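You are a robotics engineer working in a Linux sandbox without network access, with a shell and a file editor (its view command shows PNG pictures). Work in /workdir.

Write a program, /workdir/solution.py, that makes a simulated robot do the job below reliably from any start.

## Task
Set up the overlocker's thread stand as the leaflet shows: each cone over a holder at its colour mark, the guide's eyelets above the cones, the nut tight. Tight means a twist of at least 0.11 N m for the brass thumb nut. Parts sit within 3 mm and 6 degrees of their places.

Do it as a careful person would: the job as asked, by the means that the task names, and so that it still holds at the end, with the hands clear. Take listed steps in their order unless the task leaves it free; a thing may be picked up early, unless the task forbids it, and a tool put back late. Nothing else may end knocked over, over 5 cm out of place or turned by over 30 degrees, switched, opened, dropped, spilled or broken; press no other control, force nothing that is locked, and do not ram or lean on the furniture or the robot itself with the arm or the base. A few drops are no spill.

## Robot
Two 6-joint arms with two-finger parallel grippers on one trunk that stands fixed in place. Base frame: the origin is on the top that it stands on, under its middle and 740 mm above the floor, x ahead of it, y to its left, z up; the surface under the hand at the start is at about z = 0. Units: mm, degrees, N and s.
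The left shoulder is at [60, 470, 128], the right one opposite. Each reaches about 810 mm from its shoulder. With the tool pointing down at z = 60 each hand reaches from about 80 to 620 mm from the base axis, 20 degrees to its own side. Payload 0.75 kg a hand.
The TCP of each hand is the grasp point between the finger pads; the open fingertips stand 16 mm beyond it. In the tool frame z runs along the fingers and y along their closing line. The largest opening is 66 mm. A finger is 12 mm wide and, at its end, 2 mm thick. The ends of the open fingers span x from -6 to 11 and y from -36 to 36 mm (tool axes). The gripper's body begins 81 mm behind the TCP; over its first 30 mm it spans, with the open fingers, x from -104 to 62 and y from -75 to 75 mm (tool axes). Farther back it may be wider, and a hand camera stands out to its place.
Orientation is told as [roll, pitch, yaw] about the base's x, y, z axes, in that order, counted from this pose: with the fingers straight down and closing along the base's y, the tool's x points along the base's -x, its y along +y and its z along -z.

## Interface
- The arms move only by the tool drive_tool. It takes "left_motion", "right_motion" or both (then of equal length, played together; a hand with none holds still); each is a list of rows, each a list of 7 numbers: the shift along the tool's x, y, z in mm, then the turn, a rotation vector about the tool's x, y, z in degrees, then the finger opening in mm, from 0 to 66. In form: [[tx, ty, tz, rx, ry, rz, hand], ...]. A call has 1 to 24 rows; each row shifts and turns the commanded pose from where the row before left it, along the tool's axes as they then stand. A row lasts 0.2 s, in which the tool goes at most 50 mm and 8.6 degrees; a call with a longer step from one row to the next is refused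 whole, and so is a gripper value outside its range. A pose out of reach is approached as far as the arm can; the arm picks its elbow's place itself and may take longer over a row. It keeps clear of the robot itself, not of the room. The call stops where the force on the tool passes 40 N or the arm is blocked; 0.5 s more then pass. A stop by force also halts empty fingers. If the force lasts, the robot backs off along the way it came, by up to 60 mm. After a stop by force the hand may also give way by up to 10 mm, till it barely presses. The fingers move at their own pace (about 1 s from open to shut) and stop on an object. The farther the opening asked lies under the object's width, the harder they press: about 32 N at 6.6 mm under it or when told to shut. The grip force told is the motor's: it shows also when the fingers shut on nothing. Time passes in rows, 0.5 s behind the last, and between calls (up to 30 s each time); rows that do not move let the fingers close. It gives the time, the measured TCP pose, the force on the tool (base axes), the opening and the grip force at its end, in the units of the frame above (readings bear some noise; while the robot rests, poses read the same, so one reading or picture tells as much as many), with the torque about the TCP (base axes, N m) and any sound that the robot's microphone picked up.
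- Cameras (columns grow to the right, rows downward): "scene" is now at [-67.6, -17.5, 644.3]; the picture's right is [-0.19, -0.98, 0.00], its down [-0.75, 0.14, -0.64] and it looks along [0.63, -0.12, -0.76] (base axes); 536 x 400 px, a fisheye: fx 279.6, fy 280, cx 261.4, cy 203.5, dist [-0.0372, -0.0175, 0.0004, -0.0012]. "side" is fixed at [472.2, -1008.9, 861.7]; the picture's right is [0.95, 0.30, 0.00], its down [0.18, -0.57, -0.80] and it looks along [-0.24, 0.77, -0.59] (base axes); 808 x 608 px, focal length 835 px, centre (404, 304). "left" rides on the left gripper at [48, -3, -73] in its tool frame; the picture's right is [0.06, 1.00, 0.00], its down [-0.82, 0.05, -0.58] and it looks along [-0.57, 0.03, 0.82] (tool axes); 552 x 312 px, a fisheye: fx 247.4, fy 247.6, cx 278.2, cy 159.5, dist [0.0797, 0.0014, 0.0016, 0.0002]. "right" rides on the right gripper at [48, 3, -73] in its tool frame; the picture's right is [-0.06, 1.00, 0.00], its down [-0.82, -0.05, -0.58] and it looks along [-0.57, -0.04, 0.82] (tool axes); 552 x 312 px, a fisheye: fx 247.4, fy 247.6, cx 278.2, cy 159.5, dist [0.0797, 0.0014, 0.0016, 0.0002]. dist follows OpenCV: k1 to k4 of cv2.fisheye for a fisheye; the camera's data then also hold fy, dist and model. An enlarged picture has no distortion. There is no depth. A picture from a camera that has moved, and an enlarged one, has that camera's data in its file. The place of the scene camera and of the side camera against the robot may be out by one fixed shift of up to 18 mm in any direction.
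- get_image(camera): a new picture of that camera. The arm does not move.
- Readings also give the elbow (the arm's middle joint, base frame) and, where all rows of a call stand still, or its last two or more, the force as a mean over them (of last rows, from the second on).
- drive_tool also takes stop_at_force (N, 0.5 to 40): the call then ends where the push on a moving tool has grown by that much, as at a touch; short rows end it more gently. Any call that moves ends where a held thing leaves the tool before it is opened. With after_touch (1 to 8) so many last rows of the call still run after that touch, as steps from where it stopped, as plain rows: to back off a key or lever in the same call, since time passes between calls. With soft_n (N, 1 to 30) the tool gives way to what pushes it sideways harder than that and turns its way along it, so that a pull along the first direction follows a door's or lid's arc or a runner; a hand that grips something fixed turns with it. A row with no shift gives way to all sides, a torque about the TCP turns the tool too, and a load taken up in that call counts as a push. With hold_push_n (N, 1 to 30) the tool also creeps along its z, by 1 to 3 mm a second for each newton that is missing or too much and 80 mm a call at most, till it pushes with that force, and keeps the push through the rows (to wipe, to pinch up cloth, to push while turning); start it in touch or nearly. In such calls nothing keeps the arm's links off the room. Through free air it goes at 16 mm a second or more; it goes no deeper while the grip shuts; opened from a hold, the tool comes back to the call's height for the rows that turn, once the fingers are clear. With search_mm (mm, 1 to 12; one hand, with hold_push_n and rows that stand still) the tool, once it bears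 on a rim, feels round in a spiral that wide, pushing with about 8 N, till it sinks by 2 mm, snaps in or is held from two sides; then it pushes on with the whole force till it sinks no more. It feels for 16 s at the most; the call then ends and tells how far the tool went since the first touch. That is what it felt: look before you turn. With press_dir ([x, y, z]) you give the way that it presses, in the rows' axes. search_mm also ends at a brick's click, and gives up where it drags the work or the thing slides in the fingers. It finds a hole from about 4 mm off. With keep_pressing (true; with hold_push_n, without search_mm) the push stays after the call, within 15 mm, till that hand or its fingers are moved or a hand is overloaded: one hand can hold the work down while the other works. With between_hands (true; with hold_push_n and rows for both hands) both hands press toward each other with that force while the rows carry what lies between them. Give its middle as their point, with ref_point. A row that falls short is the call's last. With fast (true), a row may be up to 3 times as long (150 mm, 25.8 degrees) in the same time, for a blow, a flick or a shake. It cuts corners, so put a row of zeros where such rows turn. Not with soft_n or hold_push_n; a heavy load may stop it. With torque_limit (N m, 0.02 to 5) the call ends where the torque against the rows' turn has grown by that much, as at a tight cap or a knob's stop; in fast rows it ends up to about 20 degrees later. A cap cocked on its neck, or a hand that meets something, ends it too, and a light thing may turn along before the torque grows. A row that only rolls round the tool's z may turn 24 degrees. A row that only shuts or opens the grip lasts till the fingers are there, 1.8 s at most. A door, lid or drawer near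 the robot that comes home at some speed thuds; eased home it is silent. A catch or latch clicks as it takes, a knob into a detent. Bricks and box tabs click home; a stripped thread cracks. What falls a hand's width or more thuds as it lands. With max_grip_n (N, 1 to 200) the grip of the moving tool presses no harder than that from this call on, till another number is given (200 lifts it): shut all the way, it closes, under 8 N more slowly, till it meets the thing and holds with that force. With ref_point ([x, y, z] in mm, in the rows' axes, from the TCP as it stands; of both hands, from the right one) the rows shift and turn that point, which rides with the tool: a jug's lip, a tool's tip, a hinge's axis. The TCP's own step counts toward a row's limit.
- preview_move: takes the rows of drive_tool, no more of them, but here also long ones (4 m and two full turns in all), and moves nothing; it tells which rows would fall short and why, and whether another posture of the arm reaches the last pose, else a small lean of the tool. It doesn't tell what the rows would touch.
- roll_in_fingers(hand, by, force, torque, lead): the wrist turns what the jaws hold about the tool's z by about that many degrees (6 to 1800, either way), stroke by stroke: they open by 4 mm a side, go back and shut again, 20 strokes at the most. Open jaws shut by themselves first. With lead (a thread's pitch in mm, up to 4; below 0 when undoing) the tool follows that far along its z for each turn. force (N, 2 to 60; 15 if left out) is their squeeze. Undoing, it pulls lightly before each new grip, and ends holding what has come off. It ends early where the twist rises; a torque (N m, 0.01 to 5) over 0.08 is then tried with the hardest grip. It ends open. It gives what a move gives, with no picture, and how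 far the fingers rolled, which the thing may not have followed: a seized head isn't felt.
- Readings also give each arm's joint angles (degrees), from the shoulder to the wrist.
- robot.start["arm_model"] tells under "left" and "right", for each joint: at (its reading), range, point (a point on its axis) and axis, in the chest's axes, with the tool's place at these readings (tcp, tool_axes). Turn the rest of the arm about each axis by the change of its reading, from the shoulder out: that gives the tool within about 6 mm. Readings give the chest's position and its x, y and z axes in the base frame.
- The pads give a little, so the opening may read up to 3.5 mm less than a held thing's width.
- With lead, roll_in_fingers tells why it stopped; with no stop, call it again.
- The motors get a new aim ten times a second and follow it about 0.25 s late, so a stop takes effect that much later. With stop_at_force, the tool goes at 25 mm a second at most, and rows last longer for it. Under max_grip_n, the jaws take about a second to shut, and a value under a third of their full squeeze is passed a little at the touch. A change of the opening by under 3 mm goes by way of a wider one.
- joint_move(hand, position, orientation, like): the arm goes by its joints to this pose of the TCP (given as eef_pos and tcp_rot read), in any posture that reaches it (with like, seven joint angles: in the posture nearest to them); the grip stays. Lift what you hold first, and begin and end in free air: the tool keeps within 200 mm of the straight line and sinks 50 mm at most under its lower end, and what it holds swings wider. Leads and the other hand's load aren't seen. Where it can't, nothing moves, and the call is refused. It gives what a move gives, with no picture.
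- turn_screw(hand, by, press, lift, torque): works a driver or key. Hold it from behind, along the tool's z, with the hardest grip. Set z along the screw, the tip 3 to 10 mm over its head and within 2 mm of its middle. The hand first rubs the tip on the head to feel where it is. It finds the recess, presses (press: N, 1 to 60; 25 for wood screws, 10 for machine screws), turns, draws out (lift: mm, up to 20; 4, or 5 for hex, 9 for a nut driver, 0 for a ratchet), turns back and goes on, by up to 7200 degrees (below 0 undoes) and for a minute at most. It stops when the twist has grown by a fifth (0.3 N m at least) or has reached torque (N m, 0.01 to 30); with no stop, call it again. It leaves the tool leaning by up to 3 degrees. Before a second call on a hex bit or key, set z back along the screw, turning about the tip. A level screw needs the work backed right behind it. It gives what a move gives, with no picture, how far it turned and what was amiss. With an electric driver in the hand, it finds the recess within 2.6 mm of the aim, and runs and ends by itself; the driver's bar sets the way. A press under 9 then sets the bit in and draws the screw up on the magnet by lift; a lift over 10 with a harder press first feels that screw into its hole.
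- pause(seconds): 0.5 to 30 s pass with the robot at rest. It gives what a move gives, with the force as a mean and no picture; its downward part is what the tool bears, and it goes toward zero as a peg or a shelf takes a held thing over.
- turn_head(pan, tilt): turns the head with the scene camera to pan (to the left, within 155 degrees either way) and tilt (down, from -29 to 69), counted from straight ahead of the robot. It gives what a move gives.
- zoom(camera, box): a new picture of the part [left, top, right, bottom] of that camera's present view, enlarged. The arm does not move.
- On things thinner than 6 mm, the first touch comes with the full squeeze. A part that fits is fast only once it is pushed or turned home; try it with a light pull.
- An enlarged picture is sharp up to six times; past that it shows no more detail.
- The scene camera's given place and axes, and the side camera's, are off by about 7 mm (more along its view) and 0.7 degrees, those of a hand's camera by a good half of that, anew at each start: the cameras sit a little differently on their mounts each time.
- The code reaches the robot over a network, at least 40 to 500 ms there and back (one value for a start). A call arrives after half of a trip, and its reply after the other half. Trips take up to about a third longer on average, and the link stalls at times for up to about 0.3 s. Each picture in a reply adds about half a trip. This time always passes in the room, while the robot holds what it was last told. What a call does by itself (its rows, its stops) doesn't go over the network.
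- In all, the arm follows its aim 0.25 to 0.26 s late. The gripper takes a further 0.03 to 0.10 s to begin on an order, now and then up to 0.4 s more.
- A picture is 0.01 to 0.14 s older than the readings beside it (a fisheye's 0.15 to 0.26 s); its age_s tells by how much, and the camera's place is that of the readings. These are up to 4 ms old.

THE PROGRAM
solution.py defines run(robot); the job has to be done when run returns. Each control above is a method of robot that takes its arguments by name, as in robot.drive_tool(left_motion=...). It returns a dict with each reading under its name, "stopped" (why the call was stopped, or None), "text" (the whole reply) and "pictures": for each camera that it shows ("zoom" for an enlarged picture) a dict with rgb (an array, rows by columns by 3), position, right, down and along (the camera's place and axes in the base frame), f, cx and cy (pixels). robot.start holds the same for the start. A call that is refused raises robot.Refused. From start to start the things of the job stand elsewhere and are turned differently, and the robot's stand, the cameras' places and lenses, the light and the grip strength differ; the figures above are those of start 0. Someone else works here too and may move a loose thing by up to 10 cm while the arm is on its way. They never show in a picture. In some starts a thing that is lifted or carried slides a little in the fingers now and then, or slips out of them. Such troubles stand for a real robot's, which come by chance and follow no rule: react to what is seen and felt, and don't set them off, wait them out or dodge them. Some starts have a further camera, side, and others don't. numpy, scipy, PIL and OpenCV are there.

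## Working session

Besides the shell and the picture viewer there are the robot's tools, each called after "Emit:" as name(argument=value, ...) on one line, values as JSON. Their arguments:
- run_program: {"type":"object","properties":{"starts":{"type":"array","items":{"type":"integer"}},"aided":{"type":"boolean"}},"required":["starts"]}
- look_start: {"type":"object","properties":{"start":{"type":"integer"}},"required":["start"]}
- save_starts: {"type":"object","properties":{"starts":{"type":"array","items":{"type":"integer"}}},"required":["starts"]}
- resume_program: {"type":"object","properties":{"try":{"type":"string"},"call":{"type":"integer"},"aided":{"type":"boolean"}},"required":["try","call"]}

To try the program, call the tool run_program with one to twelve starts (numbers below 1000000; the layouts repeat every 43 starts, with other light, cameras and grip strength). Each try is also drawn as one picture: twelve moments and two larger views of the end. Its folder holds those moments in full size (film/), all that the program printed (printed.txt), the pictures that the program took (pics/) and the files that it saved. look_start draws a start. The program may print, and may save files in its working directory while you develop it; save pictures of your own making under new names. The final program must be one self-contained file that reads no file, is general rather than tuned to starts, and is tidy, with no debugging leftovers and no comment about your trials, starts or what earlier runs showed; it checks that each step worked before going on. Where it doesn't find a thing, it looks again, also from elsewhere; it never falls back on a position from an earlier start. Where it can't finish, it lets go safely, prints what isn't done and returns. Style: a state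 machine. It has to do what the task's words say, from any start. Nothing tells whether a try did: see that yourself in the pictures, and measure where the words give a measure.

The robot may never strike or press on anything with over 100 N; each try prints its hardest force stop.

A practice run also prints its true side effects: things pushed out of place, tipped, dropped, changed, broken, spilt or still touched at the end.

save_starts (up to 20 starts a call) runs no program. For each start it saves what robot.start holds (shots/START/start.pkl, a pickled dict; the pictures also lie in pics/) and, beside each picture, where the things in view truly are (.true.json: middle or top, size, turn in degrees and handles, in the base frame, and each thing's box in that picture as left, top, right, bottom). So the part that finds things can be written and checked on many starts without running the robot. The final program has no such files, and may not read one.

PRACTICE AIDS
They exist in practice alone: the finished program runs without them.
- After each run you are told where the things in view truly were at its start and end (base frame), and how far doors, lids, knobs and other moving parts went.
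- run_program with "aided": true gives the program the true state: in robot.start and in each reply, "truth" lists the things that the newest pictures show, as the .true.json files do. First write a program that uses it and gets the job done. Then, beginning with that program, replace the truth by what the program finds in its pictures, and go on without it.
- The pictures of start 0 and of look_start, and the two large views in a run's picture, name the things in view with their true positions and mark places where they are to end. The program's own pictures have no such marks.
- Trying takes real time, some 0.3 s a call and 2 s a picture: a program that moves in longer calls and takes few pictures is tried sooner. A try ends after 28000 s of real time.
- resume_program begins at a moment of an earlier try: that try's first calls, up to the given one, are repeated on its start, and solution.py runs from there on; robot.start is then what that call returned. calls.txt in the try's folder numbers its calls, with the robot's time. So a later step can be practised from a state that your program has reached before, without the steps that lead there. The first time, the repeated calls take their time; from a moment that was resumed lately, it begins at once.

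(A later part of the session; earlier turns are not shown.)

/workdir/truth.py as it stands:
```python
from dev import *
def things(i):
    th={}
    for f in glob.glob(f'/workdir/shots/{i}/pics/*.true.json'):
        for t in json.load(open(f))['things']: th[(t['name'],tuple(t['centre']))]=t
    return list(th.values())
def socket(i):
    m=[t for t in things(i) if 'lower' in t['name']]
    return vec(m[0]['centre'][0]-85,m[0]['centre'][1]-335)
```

```bash
cd /workdir && cat -n src/b_vision.py
```

```text
     1	# ------------------------------------------------------------------------------------ vision
     2	
     3	BRIGHT, EITHER, DARK = 1, 0, -1     # how the inner side of an edge looks against the outer
     4	
     5	
     6	class View:
     7	    """A picture with its lens. Its frame has x to the right, y down and z along the view."""
     8	
     9	    def __init__(self, picture):
    10	        self.rgb = np.asarray(picture["rgb"], np.float32)
    11	        self.size = vec(self.rgb.shape[1], self.rgb.shape[0])
    12	        self.f = vec(picture["f"], picture.get("fy", picture["f"]))
    13	        self.dist = picture["dist"] if picture.get("model") == "fisheye" else None
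    14	        self.centre = vec(picture["cx"], picture["cy"]) - 0.5
    15	        axes = np.array([picture["right"], picture["down"], picture["along"]], float).T
    16	        self.pose = pose(picture["position"], Rotation.from_matrix(axes).as_matrix())
    17	        self.tones = cv2.GaussianBlur(self.rgb, (0, 0), 0.7) + 24.0
    18	
    19	    def _bend(self, angle):
    20	        return angle * (1 + sum(k * angle ** (2 * i + 2) for i, k in enumerate(self.dist)))
    21	
    22	    def project(self, points):
    23	        flat, depth = points[..., :2], points[..., 2:]
    24	        if self.dist is None:
    25	            return self.centre + self.f * flat / np.maximum(depth, 1e-3)
    26	        radius = np.maximum(np.linalg.norm(flat, axis=-1, keepdims=True), 1e-9)
    27	        angle = np.minimum(np.arctan2(radius, depth), 1.45)
    28	        return self.centre + self.f * flat / radius * self._bend(angle)
    29	
    30	    def rays(self, pixels):
    31	        flat = (np.asarray(pixels, float) - self.centre) / self.f
    32	        if self.dist is not None:
    33	            radius = np.maximum(np.linalg.norm(flat, axis=-1, keepdims=True), 1e-9)
    34	            table = np.linspace(0, 1.4, 1400)
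    35	            flat = flat / radius * np.tan(np.interp(radius, self._bend(table), table))
    36	        return unit(np.concatenate([flat, np.ones_like(flat[..., :1])], -1))
    37	
    38	    def contains(self, pixels, border=3.0):
    39	        inside = np.all((pixels > border) & (pixels < self.size - 1 - border), axis=-1)
    40	        if self.dist is not None:
    41	            inside &= np.linalg.norm(pixels - self.centre, axis=-1) < 0.5 * self.size[0] - border
    42	        return inside
    43	
    44	    @staticmethod
    45	    def sample(image, pixels):
    46	        grid = pixels.reshape(-1, pixels.shape[-2], 2).astype(np.float32)
    47	        out = cv2.remap(image, grid, None, cv2.INTER_LINEAR, borderMode=cv2.BORDER_REPLICATE)
    48	        return out.reshape(pixels.shape[:-1] + image.shape[2:])
    49	
    50	
    51	class Shape:
    52	    """The visible edges of a rigid part, and the convex solids with which it hides things."""
    53	
    54	    def __init__(self, step=2.0):
    55	        self.step = step
    56	        self.straight = []      # point, tangent, normal a, normal b, rounding, tone, crease, weight
    57	        self.lathes = []
    58	        self.solids = []        # plane normals and offsets
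    59	        self._table = None
    60	
    61	    def line(self, a, b, face_a, face_b, rounding=0.0, tone=EITHER, crease=True, weight=1.0):
    62	        a, b = np.array(a, float), np.array(b, float)
    63	        count = max(2, round(norm(b - a) / self.step - 0.26))
    64	        for t in (np.arange(count) + 0.5) / count:
    65	            self.straight.append(np.r_[a + t * (b - a), unit(b - a), face_a, face_b,
    66	                                       rounding, tone, crease, weight])
    67	
    68	    def rectangle(self, centre, size, tone, weight=1.0):
    69	        """The outline of a mark or a hole on a face that looks up."""
    70	        for side, along, half, span in ((X_AXIS, Y_AXIS, size[0] / 2, size[1] / 2),
    71	                                        (Y_AXIS, X_AXIS, size[1] / 2, size[0] / 2)):
    72	            for out in (side, -side):
    73	                middle, reach = np.array(centre, float) + out * half, along * (span - 0.5)
    74	                self.line(middle - reach, middle + reach, UP, UP + 1e-3 * out, 0, tone, True, weight)
    75	
    76	    def box(self, centre, size, rounding=0.0, tone=EITHER, crease=False, weight=1.0, foot=True):
    77	        centre, half = np.array(centre, float), np.array(size, float) / 2
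    78	        axes = np.eye(3)
    79	        self.solid(np.r_[axes, -axes], np.r_[centre + half, half - centre])
    80	        for i, j, k in ((2, 0, 1), (2, 1, 0), (0, 1, 2)):
    81	            for si, sj in itertools.product((1, -1), repeat=2):
    82	                if weight and (foot or i != 2 or si > 0):
    83	                    a, b = si * axes[i], sj * axes[j]
    84	                    middle = centre + a * (half[i] - rounding) + b * (half[j] - rounding)
    85	                    reach = axes[k] * (half[k] - max(rounding, 0.5))
    86	                    self.line(middle - reach, middle + reach, a, b, rounding, tone, crease, weight)
    87	
    88	    def lathe(self, profile, at=(0, 0), tone=EITHER, creases=None, weight=1.0, solid=True):
    89	        """A convex body of revolution: (radius, height) from the foot up.
    90	
    91	        creases gives, for a corner of the profile, the tone of the face over it against the one
    92	        under it."""
    93	        profile, at = np.array(profile, float), vec(*at, 0)
    94	        along = np.diff(profile, axis=0)
    95	        normals = np.r_[[[0, -1]], unit(np.c_[along[:, 1], -along[:, 0]]), [[0, 1]]]
    96	        if weight:
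    97	            self.lathes.append((profile, normals, at, tone, creases or {}, weight))
    98	        if solid:
    99	            ring = np.array([level(a) for a in range(0, 360, 20)])
   100	            planes = [[-UP, UP]] + [ring * n[0] + UP * n[1] for n in normals[1:-1]]
   101	            offsets = [[-profile[0, 1], profile[-1, 1]]]
   102	            offsets += [np.full(len(ring), n @ p) for n, p in zip(normals[1:-1], profile)]
   103	            planes = np.concatenate(planes)
   104	            self.solid(planes, np.concatenate(offsets) + planes @ at)
   105	
   106	    def circle(self, centre, radius, tone, weight=1.0):
   107	        """The rim of a hole or a spot on a face that looks up."""
   108	        count = max(12, round(2 * math.pi * radius / self.step - 0.26))
   109	        for angle in np.arange(count) * 360 / count:
   110	            out = level(angle)
   111	            self.straight.append(np.r_[centre + radius * out, np.cross(UP, out), UP,
   112	                                       UP + 1e-3 * out, 0, tone, True, weight])
   113	
   114	    def hull(self, points):
   115	        planes = np.unique(ConvexHull(points).equations.round(5), axis=0)
   116	        self.solid(planes[:, :3], -planes[:, 3])
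   117	
   118	    def solid(self, normals, offsets):
   119	        self.solids.append((np.array(normals, float), np.array(offsets, float)))
   120	
   121	    def add(self, other, shift=(0, 0, 0), edges=True):
   122	        shift = np.array(shift, float)
   123	        self.solids += [(n, d + n @ shift) for n, d in other.solids]
   124	        if edges:
   125	            self.straight += [np.r_[row[:3] + shift, row[3:]] for row in other.straight]
   126	            self.lathes += [(p, n, at + shift, *rest) for p, n, at, *rest in other.lathes]
   127	        self._table = None
   128	        return self
   129	
   130	    def edges(self, eye):
   131	        """Rows of point, tangent, outward direction, tone and weight (0 where no edge shows)."""
   132	        rows = [self._straight_edges(eye)] if self.straight else []
   133	        for lathe in self.lathes:
   134	            rows += self._lathe_edges(eye, *lathe)
   135	        return np.concatenate(rows)
   136	
   137	    def _straight_edges(self, eye):
   138	        if self._table is None:
   139	            self._table = np.array(self.straight)
   140	        point, tangent, a, b, rest = np.split(self._table, [3, 6, 9, 12], axis=1)
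   141	        rounding, tone, crease, weight = rest.T
   142	        sight = unit(eye - point)
   143	        sees_a, sees_b = np.sum(sight * a, 1) > 0, np.sum(sight * b, 1) > 0
   144	        outline = sees_a != sees_b
   145	        across = unit(np.cross(tangent, sight))
   146	        across *= np.sign(np.sum(across * (a + b), 1))[:, None]
   147	        out = np.where(outline[:, None], across, unit(b - a))
   148	        point = point + rounding[:, None] * np.where(outline[:, None], across, unit(a + b))
   149	        facing = np.minimum(np.sum(sight * a, 1), np.sum(sight * b, 1)) > 0.15
   150	        tone = np.where(outline | (np.sum(a * b, 1) > 0.9), tone, EITHER)
   151	        return np.c_[point, tangent, out, tone, weight * (outline | (facing & (crease > 0)))]
   152	
   153	    def _lathe_edges(self, eye, profile, normals, at, tone, creases, weight):
   154	        eye, rows = eye - at, []
   155	        for i, (radius, height) in enumerate(profile):
   156	            angles = np.linspace(0, 2 * np.pi, max(12, round(6.3 * radius / self.step)), False)
   157	            ring = np.c_[np.cos(angles), np.sin(angles), 0 * angles]
   158	            point = radius * ring + height * UP
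   159	            under, over = (ring * n[0] + UP * n[1] for n in normals[i:i + 2])
   160	            sight = unit(eye - point)
   161	            low, high = np.sum(sight * under, 1), np.sum(sight * over, 1)
   162	            outline = (low > 0) != (high > 0)
   163	            crease = (low > 0.05) & (high > 0.05) & (i in creases)
   164	            rows.append(np.c_[point + at, np.cross(UP, ring),
   165	                              np.where(outline[:, None], under + over, under - over),
   166	                              np.where(outline, tone, creases.get(i, EITHER)),
   167	                              weight * (outline | crease)])
   168	        for low, high, (out, up) in zip(profile, profile[1:], normals[1:]):
   169	            cosine = (out * low[0] - up * (eye[2] - low[1])) / (out * norm(eye[:2]) + 1e-9)
   170	            count = max(1, round(norm(high - low) / self.step - 0.26))
   171	            line = low + np.outer((np.arange(count) + 0.5) / count, high - low)
   172	            for side in (1, -1):
   173	                ring = level(heading(eye) + side * math.degrees(math.acos(np.clip(cosine, -1, 1))))
   174	                rest = np.r_[out * UP - up * ring, out * ring + up * UP, tone,
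   175	                             weight * (abs(cosine) < 0.99)]
   176	                rows.append(np.c_[np.outer(line[:, 0], ring) + np.outer(line[:, 1], UP) + at,
   177	                                  np.tile(rest, (count, 1))])
   178	        return rows
   179	
   180	    def hides(self, eye, points, margin):
   181	        """Which points lie behind this shape, grown by margin, for an eye (all in its frame)."""
   182	        hidden = np.zeros(len(points), bool)
   183	        for normals, offsets in self.solids:
   184	            start = normals @ eye - offsets - margin
   185	            rate = (points - eye) @ normals.T
   186	            cross = -start / np.where(np.abs(rate) < 1e-9, 1e-9, rate)
   187	            enter = np.where(rate < 0, cross, 0).max(1)
   188	            leave = np.where(rate >= 0, cross, 1).min(1)
   189	            hidden |= enter < np.minimum(leave, 1)
   190	        return hidden
   191	
   192	
   193	class Posed(Shape):
   194	    """A shape at a pose in another frame."""
   195	
   196	    def __init__(self, shape, at):
   197	        super().__init__()
   198	        self.shape, self.at = shape, at
   199	        for normals, offsets in shape.solids:
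   200	            normals = normals @ at[:3, :3].T
   201	            self.solid(normals, offsets + normals @ at[:3, 3])
   202	
   203	    def edges(self, eye):
   204	        rows, turn = self.shape.edges(apply(inv(self.at), eye)), self.at[:3, :3].T
   205	        return np.c_[apply(self.at, rows[:, :3]), rows[:, 3:6] @ turn, rows[:, 6:9] @ turn, rows[:, 9:]]
   206	
   207	
   208	class Fit:
   209	    """A fitted pose, with the share of the expected edges that the pictures show there."""
   210	
   211	    def __init__(self, where, support=0.0, count=0, information=None):
   212	        self.pose, self.support, self.count, self.information = where, support, count, information
   213	
   214	
   215	def visible_edges(shape, where, covers, margin):
   216	    """The edges of a shape at a pose in the camera's frame, less those hidden by the covers."""
   217	    eye = inv(where)[:3, 3]
   218	    rows = shape.edges(eye)
   219	    index = np.flatnonzero(rows[:, 10] > 0)
   220	    rows = rows[index]
   221	    lifted = rows[:, :3] + 0.4 * unit(rows[:, 6:9]) + 1.5 * unit(eye - rows[:, :3])
   222	    shown = ~shape.hides(eye, lifted, -0.1)
   223	    points = apply(where, rows[:, :3])
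   224	    for cover, at in covers:
   225	        back = inv(at)
   226	        shown &= ~cover.hides(back[:3, 3], apply(back, points), margin)
   227	    shown &= points[:, 2] > 15
   228	    return rows[shown], index[shown]
   229	
   230	
   231	def image_edges(view, rows, where):
   232	    """Pixel, outward normal and tangent in a view of each edge sample."""
   233	    pixel = view.project(apply(where, rows[:, :3]))
   234	    tangent = unit(view.project(apply(where, rows[:, :3] + 0.1 * rows[:, 3:6])) - pixel)
   235	    normal = np.c_[-tangent[:, 1], tangent[:, 0]]
   236	    out = view.project(apply(where, rows[:, :3] + 0.1 * unit(rows[:, 6:9]))) - pixel
   237	    return pixel, normal * np.where(np.sum(normal * out, 1) < 0, -1, 1)[:, None], tangent
   238	
   239	
   240	def edge_strength(step, tone):
   241	    """How well a colour step from inside to outside agrees with the tone of an edge."""
   242	    agrees = (tone == EITHER) | (step[..., 2] * tone < 0)
   243	    return np.linalg.norm(step, axis=-1) * agrees
   244	
   245	
   246	def match_edges(view, rows, where, reach):
   247	    """For each sample the pixel of the nearest fitting edge within reach, and its strength."""
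   248	    pixel, normal, tangent = image_edges(view, rows, where)
   249	    offsets = np.arange(-reach - 1.5, reach + 1.6, 0.5)
   250	    grid = pixel[:, None] + offsets[:, None] * normal[:, None]
   251	    profile = sum(view.sample(view.tones, grid + k * tangent[:, None]) for k in (-1.2, 0, 1.2)) / 3
   252	    height = edge_strength((profile[:, 4:] - profile[:, :-4]) / 2, rows[:, 9:10])
   253	    strength = height[:, 1:-1] / profile[:, 3:-3].mean(2)
   254	    offsets = offsets[2:-2]
   255	    left, mid, right = height[:, :-2], height[:, 1:-1], height[:, 2:]
   256	    merit = np.sqrt(strength) * ((mid >= left) & (mid > right)) / (1 + (offsets[1:-1] / reach) ** 2)
   257	    best, each = merit.argmax(1), np.arange(len(rows))
   258	    left, mid, right = left[each, best], mid[each, best], right[each, best]
   259	    fine = 0.25 * (left - right) / np.minimum(left - 2 * mid + right, -1e-9)
   260	    found = pixel + (offsets[best + 1] + np.clip(fine, -0.5, 0.5))[:, None] * normal
   261	    return found, strength[each, best] * (merit[each, best] > 0), view.contains(pixel)
   262	
   263	
   264	def fit(shape, views, guess, sigma, covers=(), reaches=(8, 4, 2.5, 2), start=None):
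   265	    """Refines a shape's pose in the camera's frame on views taken from one place.
   266	
   267	    sigma is how far the shape may be off the guess, along and about its own axes."""
   268	    prior = np.diag(1 / np.array(sigma, float) ** 2)
   269	    where = guess if start is None else start
   270	    for reach in reaches:
   271	        rows, _ = visible_edges(shape, where, covers, 1.0 + reach / 4)
   272	        parts, expected = [], 0.0
   273	        for view in views if len(rows) else ():
   274	            found, strength, inside = match_edges(view, rows, where, reach)
   275	            good = inside & (strength > 0.012)
   276	            parts.append(np.c_[rows[good, :6], view.rays(found[good]), strength[good],
   277	                               rows[good, 10], np.full(good.sum(), view.f[0])])
   278	            expected += rows[inside, 10].sum()
   279	        if sum(map(len, parts)) < 8:
   280	            return Fit(where)
   281	        point, tangent, ray, rest = np.split(np.concatenate(parts), [3, 6, 9], axis=1)
   282	        strength, worth, focal = rest.T
   283	        trust = np.minimum(strength / 0.06, 1) * worth
   284	        for width in np.geomspace(reach, max(0.5, reach / 5), 5):
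   285	            plane = unit(np.cross(ray @ where[:3, :3], tangent))
   286	            sight = point - inv(where)[:3, 3]
   287	            scale = focal / np.linalg.norm(sight, axis=1)
   288	            miss = np.sum(plane * sight, 1) * scale
   289	            slope = np.c_[plane, np.radians(np.cross(point, plane))] * scale[:, None]
   290	            weight = trust / (1 + (miss / width) ** 2) ** 2 / max(1.0, reach / 3) ** 2
   291	            information = slope.T @ (slope * weight[:, None]) + prior
   292	            pull = slope.T @ (weight * miss) + prior @ untwist(inv(guess) @ where)
   293	            where = where @ twist(-np.linalg.solve(information, pull))
   294	    close = np.abs(miss) < np.clip(focal / 500, 0.9, 1.5)
   295	    support = np.sum((np.minimum(strength / 0.03, 1) * worth)[close]) / expected
   296	    return Fit(where, float(support), int(close.sum()), information)
   297	
   298	
   299	def search(shape, views, candidates, covers=(), blur=1.5, keep=3, apart=3.0):
   300	    """The best few of many nearby poses in the camera's frame, by the edges under their outline."""
   301	    candidates = np.asarray(candidates)
   302	    middle = candidates[len(candidates) // 2]
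   303	    rows, _ = visible_edges(shape, middle, covers, 2.0)
   304	    if len(rows) < 8:
   305	        return []
   306	    rows = rows[::1 + len(rows) // 220]
   307	    points = np.einsum("cij,nj->cni", candidates[:, :3, :3], rows[:, :3]) + candidates[:, None, :3, 3]
   308	    score = np.zeros(len(candidates))
   309	    for view in views:
   310	        _, normal, _ = image_edges(view, rows, middle)
   311	        soft = np.log(cv2.GaussianBlur(view.tones, (0, 0), blur))
   312	        pixels, reach = view.project(points), 1.2 * blur * normal
   313	        step = view.sample(soft, pixels + reach) - view.sample(soft, pixels - reach)
   314	        strength = edge_strength(step, rows[:, 9])
   315	        score += (strength / (strength + 0.25) * view.contains(pixels)) @ rows[:, 10]
   316	    best = []
   317	    for i in np.argsort(-score)[:400]:
   318	        if all(np.abs(points[i] - points[j]).max() > apart for j in best):
   319	            best.append(i)
   320	            if len(best) == keep:
   321	                break
   322	    return list(candidates[best])
   323	
   324	
   325	def grid(*spans):
   326	    """All combinations of offsets, for (half range, step) pairs."""
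   327	    return np.array(list(itertools.product(
   328	        *(np.arange(-round(half / step), round(half / step) + 1) * step for half, step in spans))))
   329	
   330	
   331	def sliding(span, step, turn=0.0, turn_step=1.0):
   332	    """The twists of a thing that is slid and turned on the table."""
   333	    return grid((span, step), (span, step), (0, 1), (0, 1), (0, 1), (turn, turn_step))
   334	
   335	
```

```bash
cd /workdir && cat x/harness.py x/drop.py rp.py t30.py ed.py; cat resume.txt; ls runs | tail -20
```

```text
# ---- development harness: logs, checkpoints
import pickle,sys,types,time,os,traceback
np.set_printoptions(precision=2,suppress=True,linewidth=190)
_m=types.ModuleType('sol'); sys.modules['sol']=_m
for _n,_c in list(globals().items()):
    if isinstance(_c,type) and _c.__module__==__name__: _c.__module__='sol'; setattr(_m,_n,_c)
_FIX={n:v for n,v in globals().items() if isinstance(v,(Kind,Shape))}; _FIX.update({'c'+k:v for k,v in CONES.items()})
_FIX.update({f'{n}_lying{i}':f for n,v in _FIX.items() if isinstance(v,PartKind) for i,f in enumerate(v.fallen)})
_FIX.update({'s'+n:v.shape for n,v in _FIX.items() if isinstance(v,Kind)})
_FIX.update({'mate'+k.name:v for k,v in MATES.items()})
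_LOG=open('log.txt','w'); _VIEWS=[]; CTX={}
import builtins
def log(*a): builtins.print(*a,file=_LOG,flush=True)
class Counter:
    def __init__(s,r,n=0): s._r,s.n,s.start,s.Refused,s.t=r,n,r.start,r.Refused,0
    def __getattr__(s,k):
        def call(**kw):
            s.n+=1; r=getattr(s._r,k)(**kw); s.t=r.get('time',s.t); s.last=r
            tx=r.get('text','')
            o=[l[:200] for l in tx.split('\n') if 'ound' in l or 'hear' in l or 'reach' in l]
            if r.get('stopped') or o: log('   !!',s.n,k,r.get('stopped'),o)
            return r
        return call
def _save(job,state):
    ids={id(v):n for n,v in _FIX.items()}
    class P(pickle.Pickler):
        def persistent_id(s,o): return 'robot' if o is job.robot else ids.get(id(o))
    h=job.head; keep=dict(h.__dict__); h.maps={}; h.soft=None; h.view=None
    for a in job.arms: a.lens.rgb=a.lens.tones=None; a.reply={k:v for k,v in a.reply.items() if k not in('pictures','truth')}
    os.makedirs('ck',exist_ok=True); P(open(f'ck/{job.robot.n}.pkl','wb')).dump((job,state)); h.__dict__.update(keep)
def _load(path,robot):
    class U(pickle.Unpickler):
        def persistent_load(s,n): return robot if n=='robot' else _FIX[n]
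    return U(open(path,'rb')).load()
def _wrap(cls,name,after,before=None):
    f=getattr(cls,name)
    def g(s,*a,**k):
        b=before(s,*a,**k) if before else None; r=f(s,*a,**k); after(s,r,b,*a,**k); return r
    g.__name__=name; setattr(cls,name,g)
def _found(s,r,b,shape,guess,*a,**k):
    nm=[n for n,v in _FIX.items() if v is shape][0]
    log(f'   find#{s.arm.robot.n} {nm} {r.support:.2f} n{r.count}',untwist(inv(guess)@r.pose))
    if CTX.get('views'): _VIEWS.append(dict(n=s.arm.robot.n,name=nm,view={**s.view.__dict__,'rgb':s.view.rgb.astype(np.uint8),'tones':None},cam=s.camera,pose=r.pose,guess=guess,mount=s.arm.mount,opening=s.opening,state=CTX['state'],support=r.support))
_wrap(Sight,'find',_found)
_wrap(Sight,'fix_stand',lambda s,r,b,*a:log('   stand',r,untwist(inv(b)@s.camera)),lambda s,*a:s.camera)
_wrap(Sight,'fix_fingers',lambda s,r,b:log('   fingers',r,untwist(inv(s.arm.told_mount)@s.arm.mount)))
def _creep(s,r,b,point,target,gap,tolerance): log(f'   creep {r} calls {s.robot.n-b[0]}',b[1],'->',apply(s.tool,point)-target)
_wrap(Arm,'creep',_creep,lambda s,point,target,**k:(s.robot.n,apply(s.tool,point)-target))
def _pos(s):
    j=CTX['job']; return (untwist(inv(pose([*j.goal[:2,3],0],j.goal[:3,:3]))@s.tool@j.held) if j.held is not None else s.tool[:3,3].round(1))
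_wrap(Arm,'lower',lambda s,r,b,d:log(f'   lower {d:.1f}',_pos(s),'F',s.force,'g',s.opening))
_wrap(Arm,'stir',lambda s,r,b,p,rad,ph:log(f'   stir {rad}',_pos(s),'F',s.force))
_wrap(Arm,'move',lambda s,r,b,*c,**k:log(f'   move#{s.robot.n} {s.hand[0]} {len(c)}',c[-1][:3,3].round(),'err',(s.tool-c[-1])[:3,3].round(1),f'slack {s.slack(s.tool):.0f} g {s.opening}'))
_wrap(Eye,'misses',lambda s,r,b,k,w,c:r and log('   head misses',k.name,w[:2,3]))
def _nm(k): return [n for n,v in _FIX.items() if v is k][0]
_wrap(Eye,'find',lambda s,r,b,k,n,*a:n and log(f'   {s.name} finds#{s.robot.n}',_nm(k),[(round(sp,2),*w[:3,3].round().tolist(),round(yaw_of(w))) for sp,w in r]))
def _examined(s,r,b,kind,guess,*a,**k):
    if CTX['state']=='check': log(f'   HEAD#{s.robot.n} {kind.name} {r.support:.2f} n{r.count}',untwist(inv((CTX['job'].seat or types.SimpleNamespace(pose=guess)).pose)@r.pose))
    if CTX.get('views'): _VIEWS.append(dict(n=s.robot.n,name='s'+_nm(kind),eye=s.name,cam=s.camera,pose=r.pose,guess=guess,state=CTX['state'],support=r.support))
_wrap(Eye,'examine',_examined)
_wrap(Arm,'wind',lambda s,r,b,t,q:log(f'   wind#{s.robot.n} {r}',(s.tool-t[-1])[:3,3].round(1),s.opening))
Arm.force=property(lambda s:vec(*s.reply[s.hand+'_ft_force']))
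def print(*a):
    import builtins; j=CTX.get('job'); t=' '.join(map(str,a))[:260]; builtins.print(f'#{j.robot.n if j else 0}',t); log('PRINT',t)
def drive_job(job,state,stop=None):
    CTX['job']=job; t0=time.time()
    while state:
        n=state.__name__; CTX['state']=n
        if n in('fetch','tighten','straighten','recover','align','finish','search','choose','centre','check'): _save(job,n)
        g=job.grip
        log(f'#{job.robot.n} t{job.robot.t:.0f} r{time.time()-t0:.0f} {n}',*((_nm(g.kind),g.arm.hand,'lean',g.lean,'turn',round(g.turn),'from',job.part.pose[:3,3].round(),'to',job.goal[:3,3].round(),'' if job.seat else 'RELAY') if n=='fetch' else ()))
        if n==stop or CTX.get('stop') or time.time()-t0>CTX.get('limit',2500) or sum(job.troubles.values())>CTX.get('most',9): break
        try: state=job.step(state)
        except Exception: print(traceback.format_exc()[-250:]); log(traceback.format_exc()); break
    print('end',f't{job.robot.t:.0f} calls {job.robot.n} seated',sum(p.seat is not None for p in job.scene.parts),'troubles',dict(job.troubles))
    if _VIEWS: pickle.dump(_VIEWS,open('views.pkl','wb'))
def begin(robot):
    r=Counter(robot)
    if robot.start.get('time',0)>0:
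        path=open('/workdir/resume.txt').read().strip(); job,n=_load(path,r); job.troubles.clear(); r.n=int(os.path.basename(path)[:-4]); CTX['job']=job
        if n=='choose' and job.head.view is None: pass
        return job,getattr(job,n)
    job=Job(r); return job,job.prepare
def run(robot):
    CTX['views']=True
    drive_job(*begin(robot))


# ---- development: let go of parts on purpose, to exercise the recovery
DROPS={'holder':(.3,40),'red cone':(.25,50),'teal cone':(.0,25),'lower mast':(.25,50),'upper mast':(.7,150),'guide':(.2,40),'nut':(.3,60)}
_carry=Job.carry
def carry(s):
    done=s.__dict__.setdefault('drops',set()); k=s.part.kind.name
    if k in DROPS and k not in done:
        done.add(k); share,h=DROPS[k]; arm=s.grip.arm
        a=arm.tool; b=s.carrying_at(h); t=arm.between(a,b,share); t[2,3]=b[2,3]
        while s.scene.room(s.part).distance(apply(t@s.held,s.part.kind.outline)).min()<15: t[2,3]+=10
        s.travel(arm,t); log('DROP',k,(arm.tool@s.held)[:3,3].round())
        arm.grip(OPEN); arm.grip(0); s.confirm_hold()
    return _carry(s)
Job.carry=carry
# offline replay helpers
from dev import *
import types,os,re
_m=types.ModuleType('sol'); sys.modules['sol']=_m
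for _n,_c in list(globals().items()):
    if isinstance(_c,type): setattr(_m,_n,_c)
_FIX={n:v for n,v in globals().items() if isinstance(v,(Kind,Shape))}; _FIX.update({'c'+k:v for k,v in CONES.items()})
_FIX.update({f'{n}_lying{i}':f for n,v in _FIX.items() if isinstance(v,PartKind) for i,f in enumerate(v.fallen)})
_FIX.update({'s'+n:v.shape for n,v in _FIX.items() if isinstance(v,Kind)})
_FIX.update({'mate'+k.name:v for k,v in MATES.items()})
def load(run,n,robot=None):
    class U(pickle.Unpickler):
        def persistent_load(s,k): return robot if k=='robot' else _FIX[k]
    return U(open(f'/workdir/runs/{run}/ck/{n}.pkl','rb')).load()
def cks(run): return sorted(int(f[:-4]) for f in os.listdir(f'/workdir/runs/{run}/ck'))
def pictures(run,what='zoom'):
    calls=[int(l.split()[0]) for l in open(f'/workdir/runs/{run}/calls.txt') if l.split()[-1]==('zoom' if what=='zoom' else 'get_image')]
    files=sorted(glob.glob(f'/workdir/runs/{run}/pics/*_{what}.png'),key=lambda f:int(os.path.basename(f).split('_')[0]))
    files=[f for f in files if not os.path.basename(f).startswith('000')]
    return dict(zip(calls[::-1],[f[:-4] for f in files][::-1]))
def sight(arm,path):
    s=Sight.__new__(Sight); s.arm=arm; s.view=View(loadpic(path)); s.q=arm.q; s.opening=arm.opening; return s
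# offline planner test on true layouts
from truth import *
import time
class R: pass
def layout(i):
    r=R(); r.start=pickle.load(open(f'shots/{i}/start.pkl','rb')); arms=[Arm(r,h) for h in('left','right')]
    th=things(i); W=upright(*socket(i)); parts=[]
    fixed=[(robot_shape(arms),np.eye(4)),(PLATE.shape,W),(EMPTY_RACK,W@pose((85,300,0)))]
    for t in th:
        c=vec(*t['centre']); n=t['name']
        yaw=wrap(t.get('yaw',0)-90,180)
        if 'holder' in n: parts.append([HOLDER,upright(c[0],c[1])])
        elif 'cone' in n: parts.append([CONES[n.split()[0]],upright(c[0],c[1])])
        elif 'lower' in n: parts.append([LOWER,upright(c[0],c[1],4)])
        elif 'upper' in n: parts.append([UPPER,upright(c[0],c[1],4)])
        elif 'nut' in n: parts.append([NUT,upright(c[0],c[1])])
        elif 'guide' in n: parts.append([GUIDE,upright(c[0],c[1],0,yaw+180*(i==28))@pose((29.5,0,0))])
        elif 'leaf' in n: fixed.append((LEAFLET.shape,upright(c[0],c[1],0,yaw)@pose((-96,0,0))))
    return arms,W,fixed,parts

def show(t): return f"{t.grip.arm.hand[0]}{t.grip.lean}:{t.score:.2f}" if t.grip else '-'
if __name__=='__main__':
  for i in map(int,sys.argv[1:]):
    arms,W,fixed,parts=layout(i); t0=time.time(); out=[]
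    seats=[(HOLDER,y) for y in PIN_YS[::-1]]+[(CONES[c],y) for c,y in zip(THREADS,PIN_YS)]+[(k,None) for k in(LOWER,UPPER,GUIDE,NUT)]
    for k,y in seats:
        S=W@pose((0,0,k.seat) if y is None else (PIN_X,y,k.seat)); c=[p for p in parts if p[0] is k and len(p)==2]
        if not c: out.append('missing'); continue
        room=lambda p:Room(fixed+[(q[0].shape,q[1]) for q in parts if q is not p])
        t,p=max(((plan_transfer(arms,k,p[1],S,room(p)),p) for p in c),key=lambda a:a[0].score); o=show(t)
        if t.score<.5:
            p=min(c,key=lambda p:norm((p[1]-S)[:2,3])); r=plan_relay(arms,k,p[1],S,room(p),room(p)); o+='>'+show(r)+(str(r.goal[:2,3]) if r.grip else '')
        p[1]=S; p.append(1); out.append(o)
    print(i,W[:2,3],' '.join(out[:4]),'|',' '.join(out[4:8]),'|',' '.join(out[8:]),f'{time.time()-t0:.0f}s',flush=True)
def edit(p,*pairs):
    p='/workdir/'+p; s=open(p).read()
    for a,b in pairs:
        assert s.count(a)==1,(p,a,s.count(a)); s=s.replace(a,b)
    open(p,'w').write(s)
/workdir/runs/016_start1/ck/500.pkl
020_start1
021_start1
022_start1
023_start1
024_start1
025_start0
025_start13
025_start2
025_start3
026_start4
026_start6
027_start4
027_start6
028_start0
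029_start0
029_start1
030_start13
030_start16
030_start28
030_start6
```

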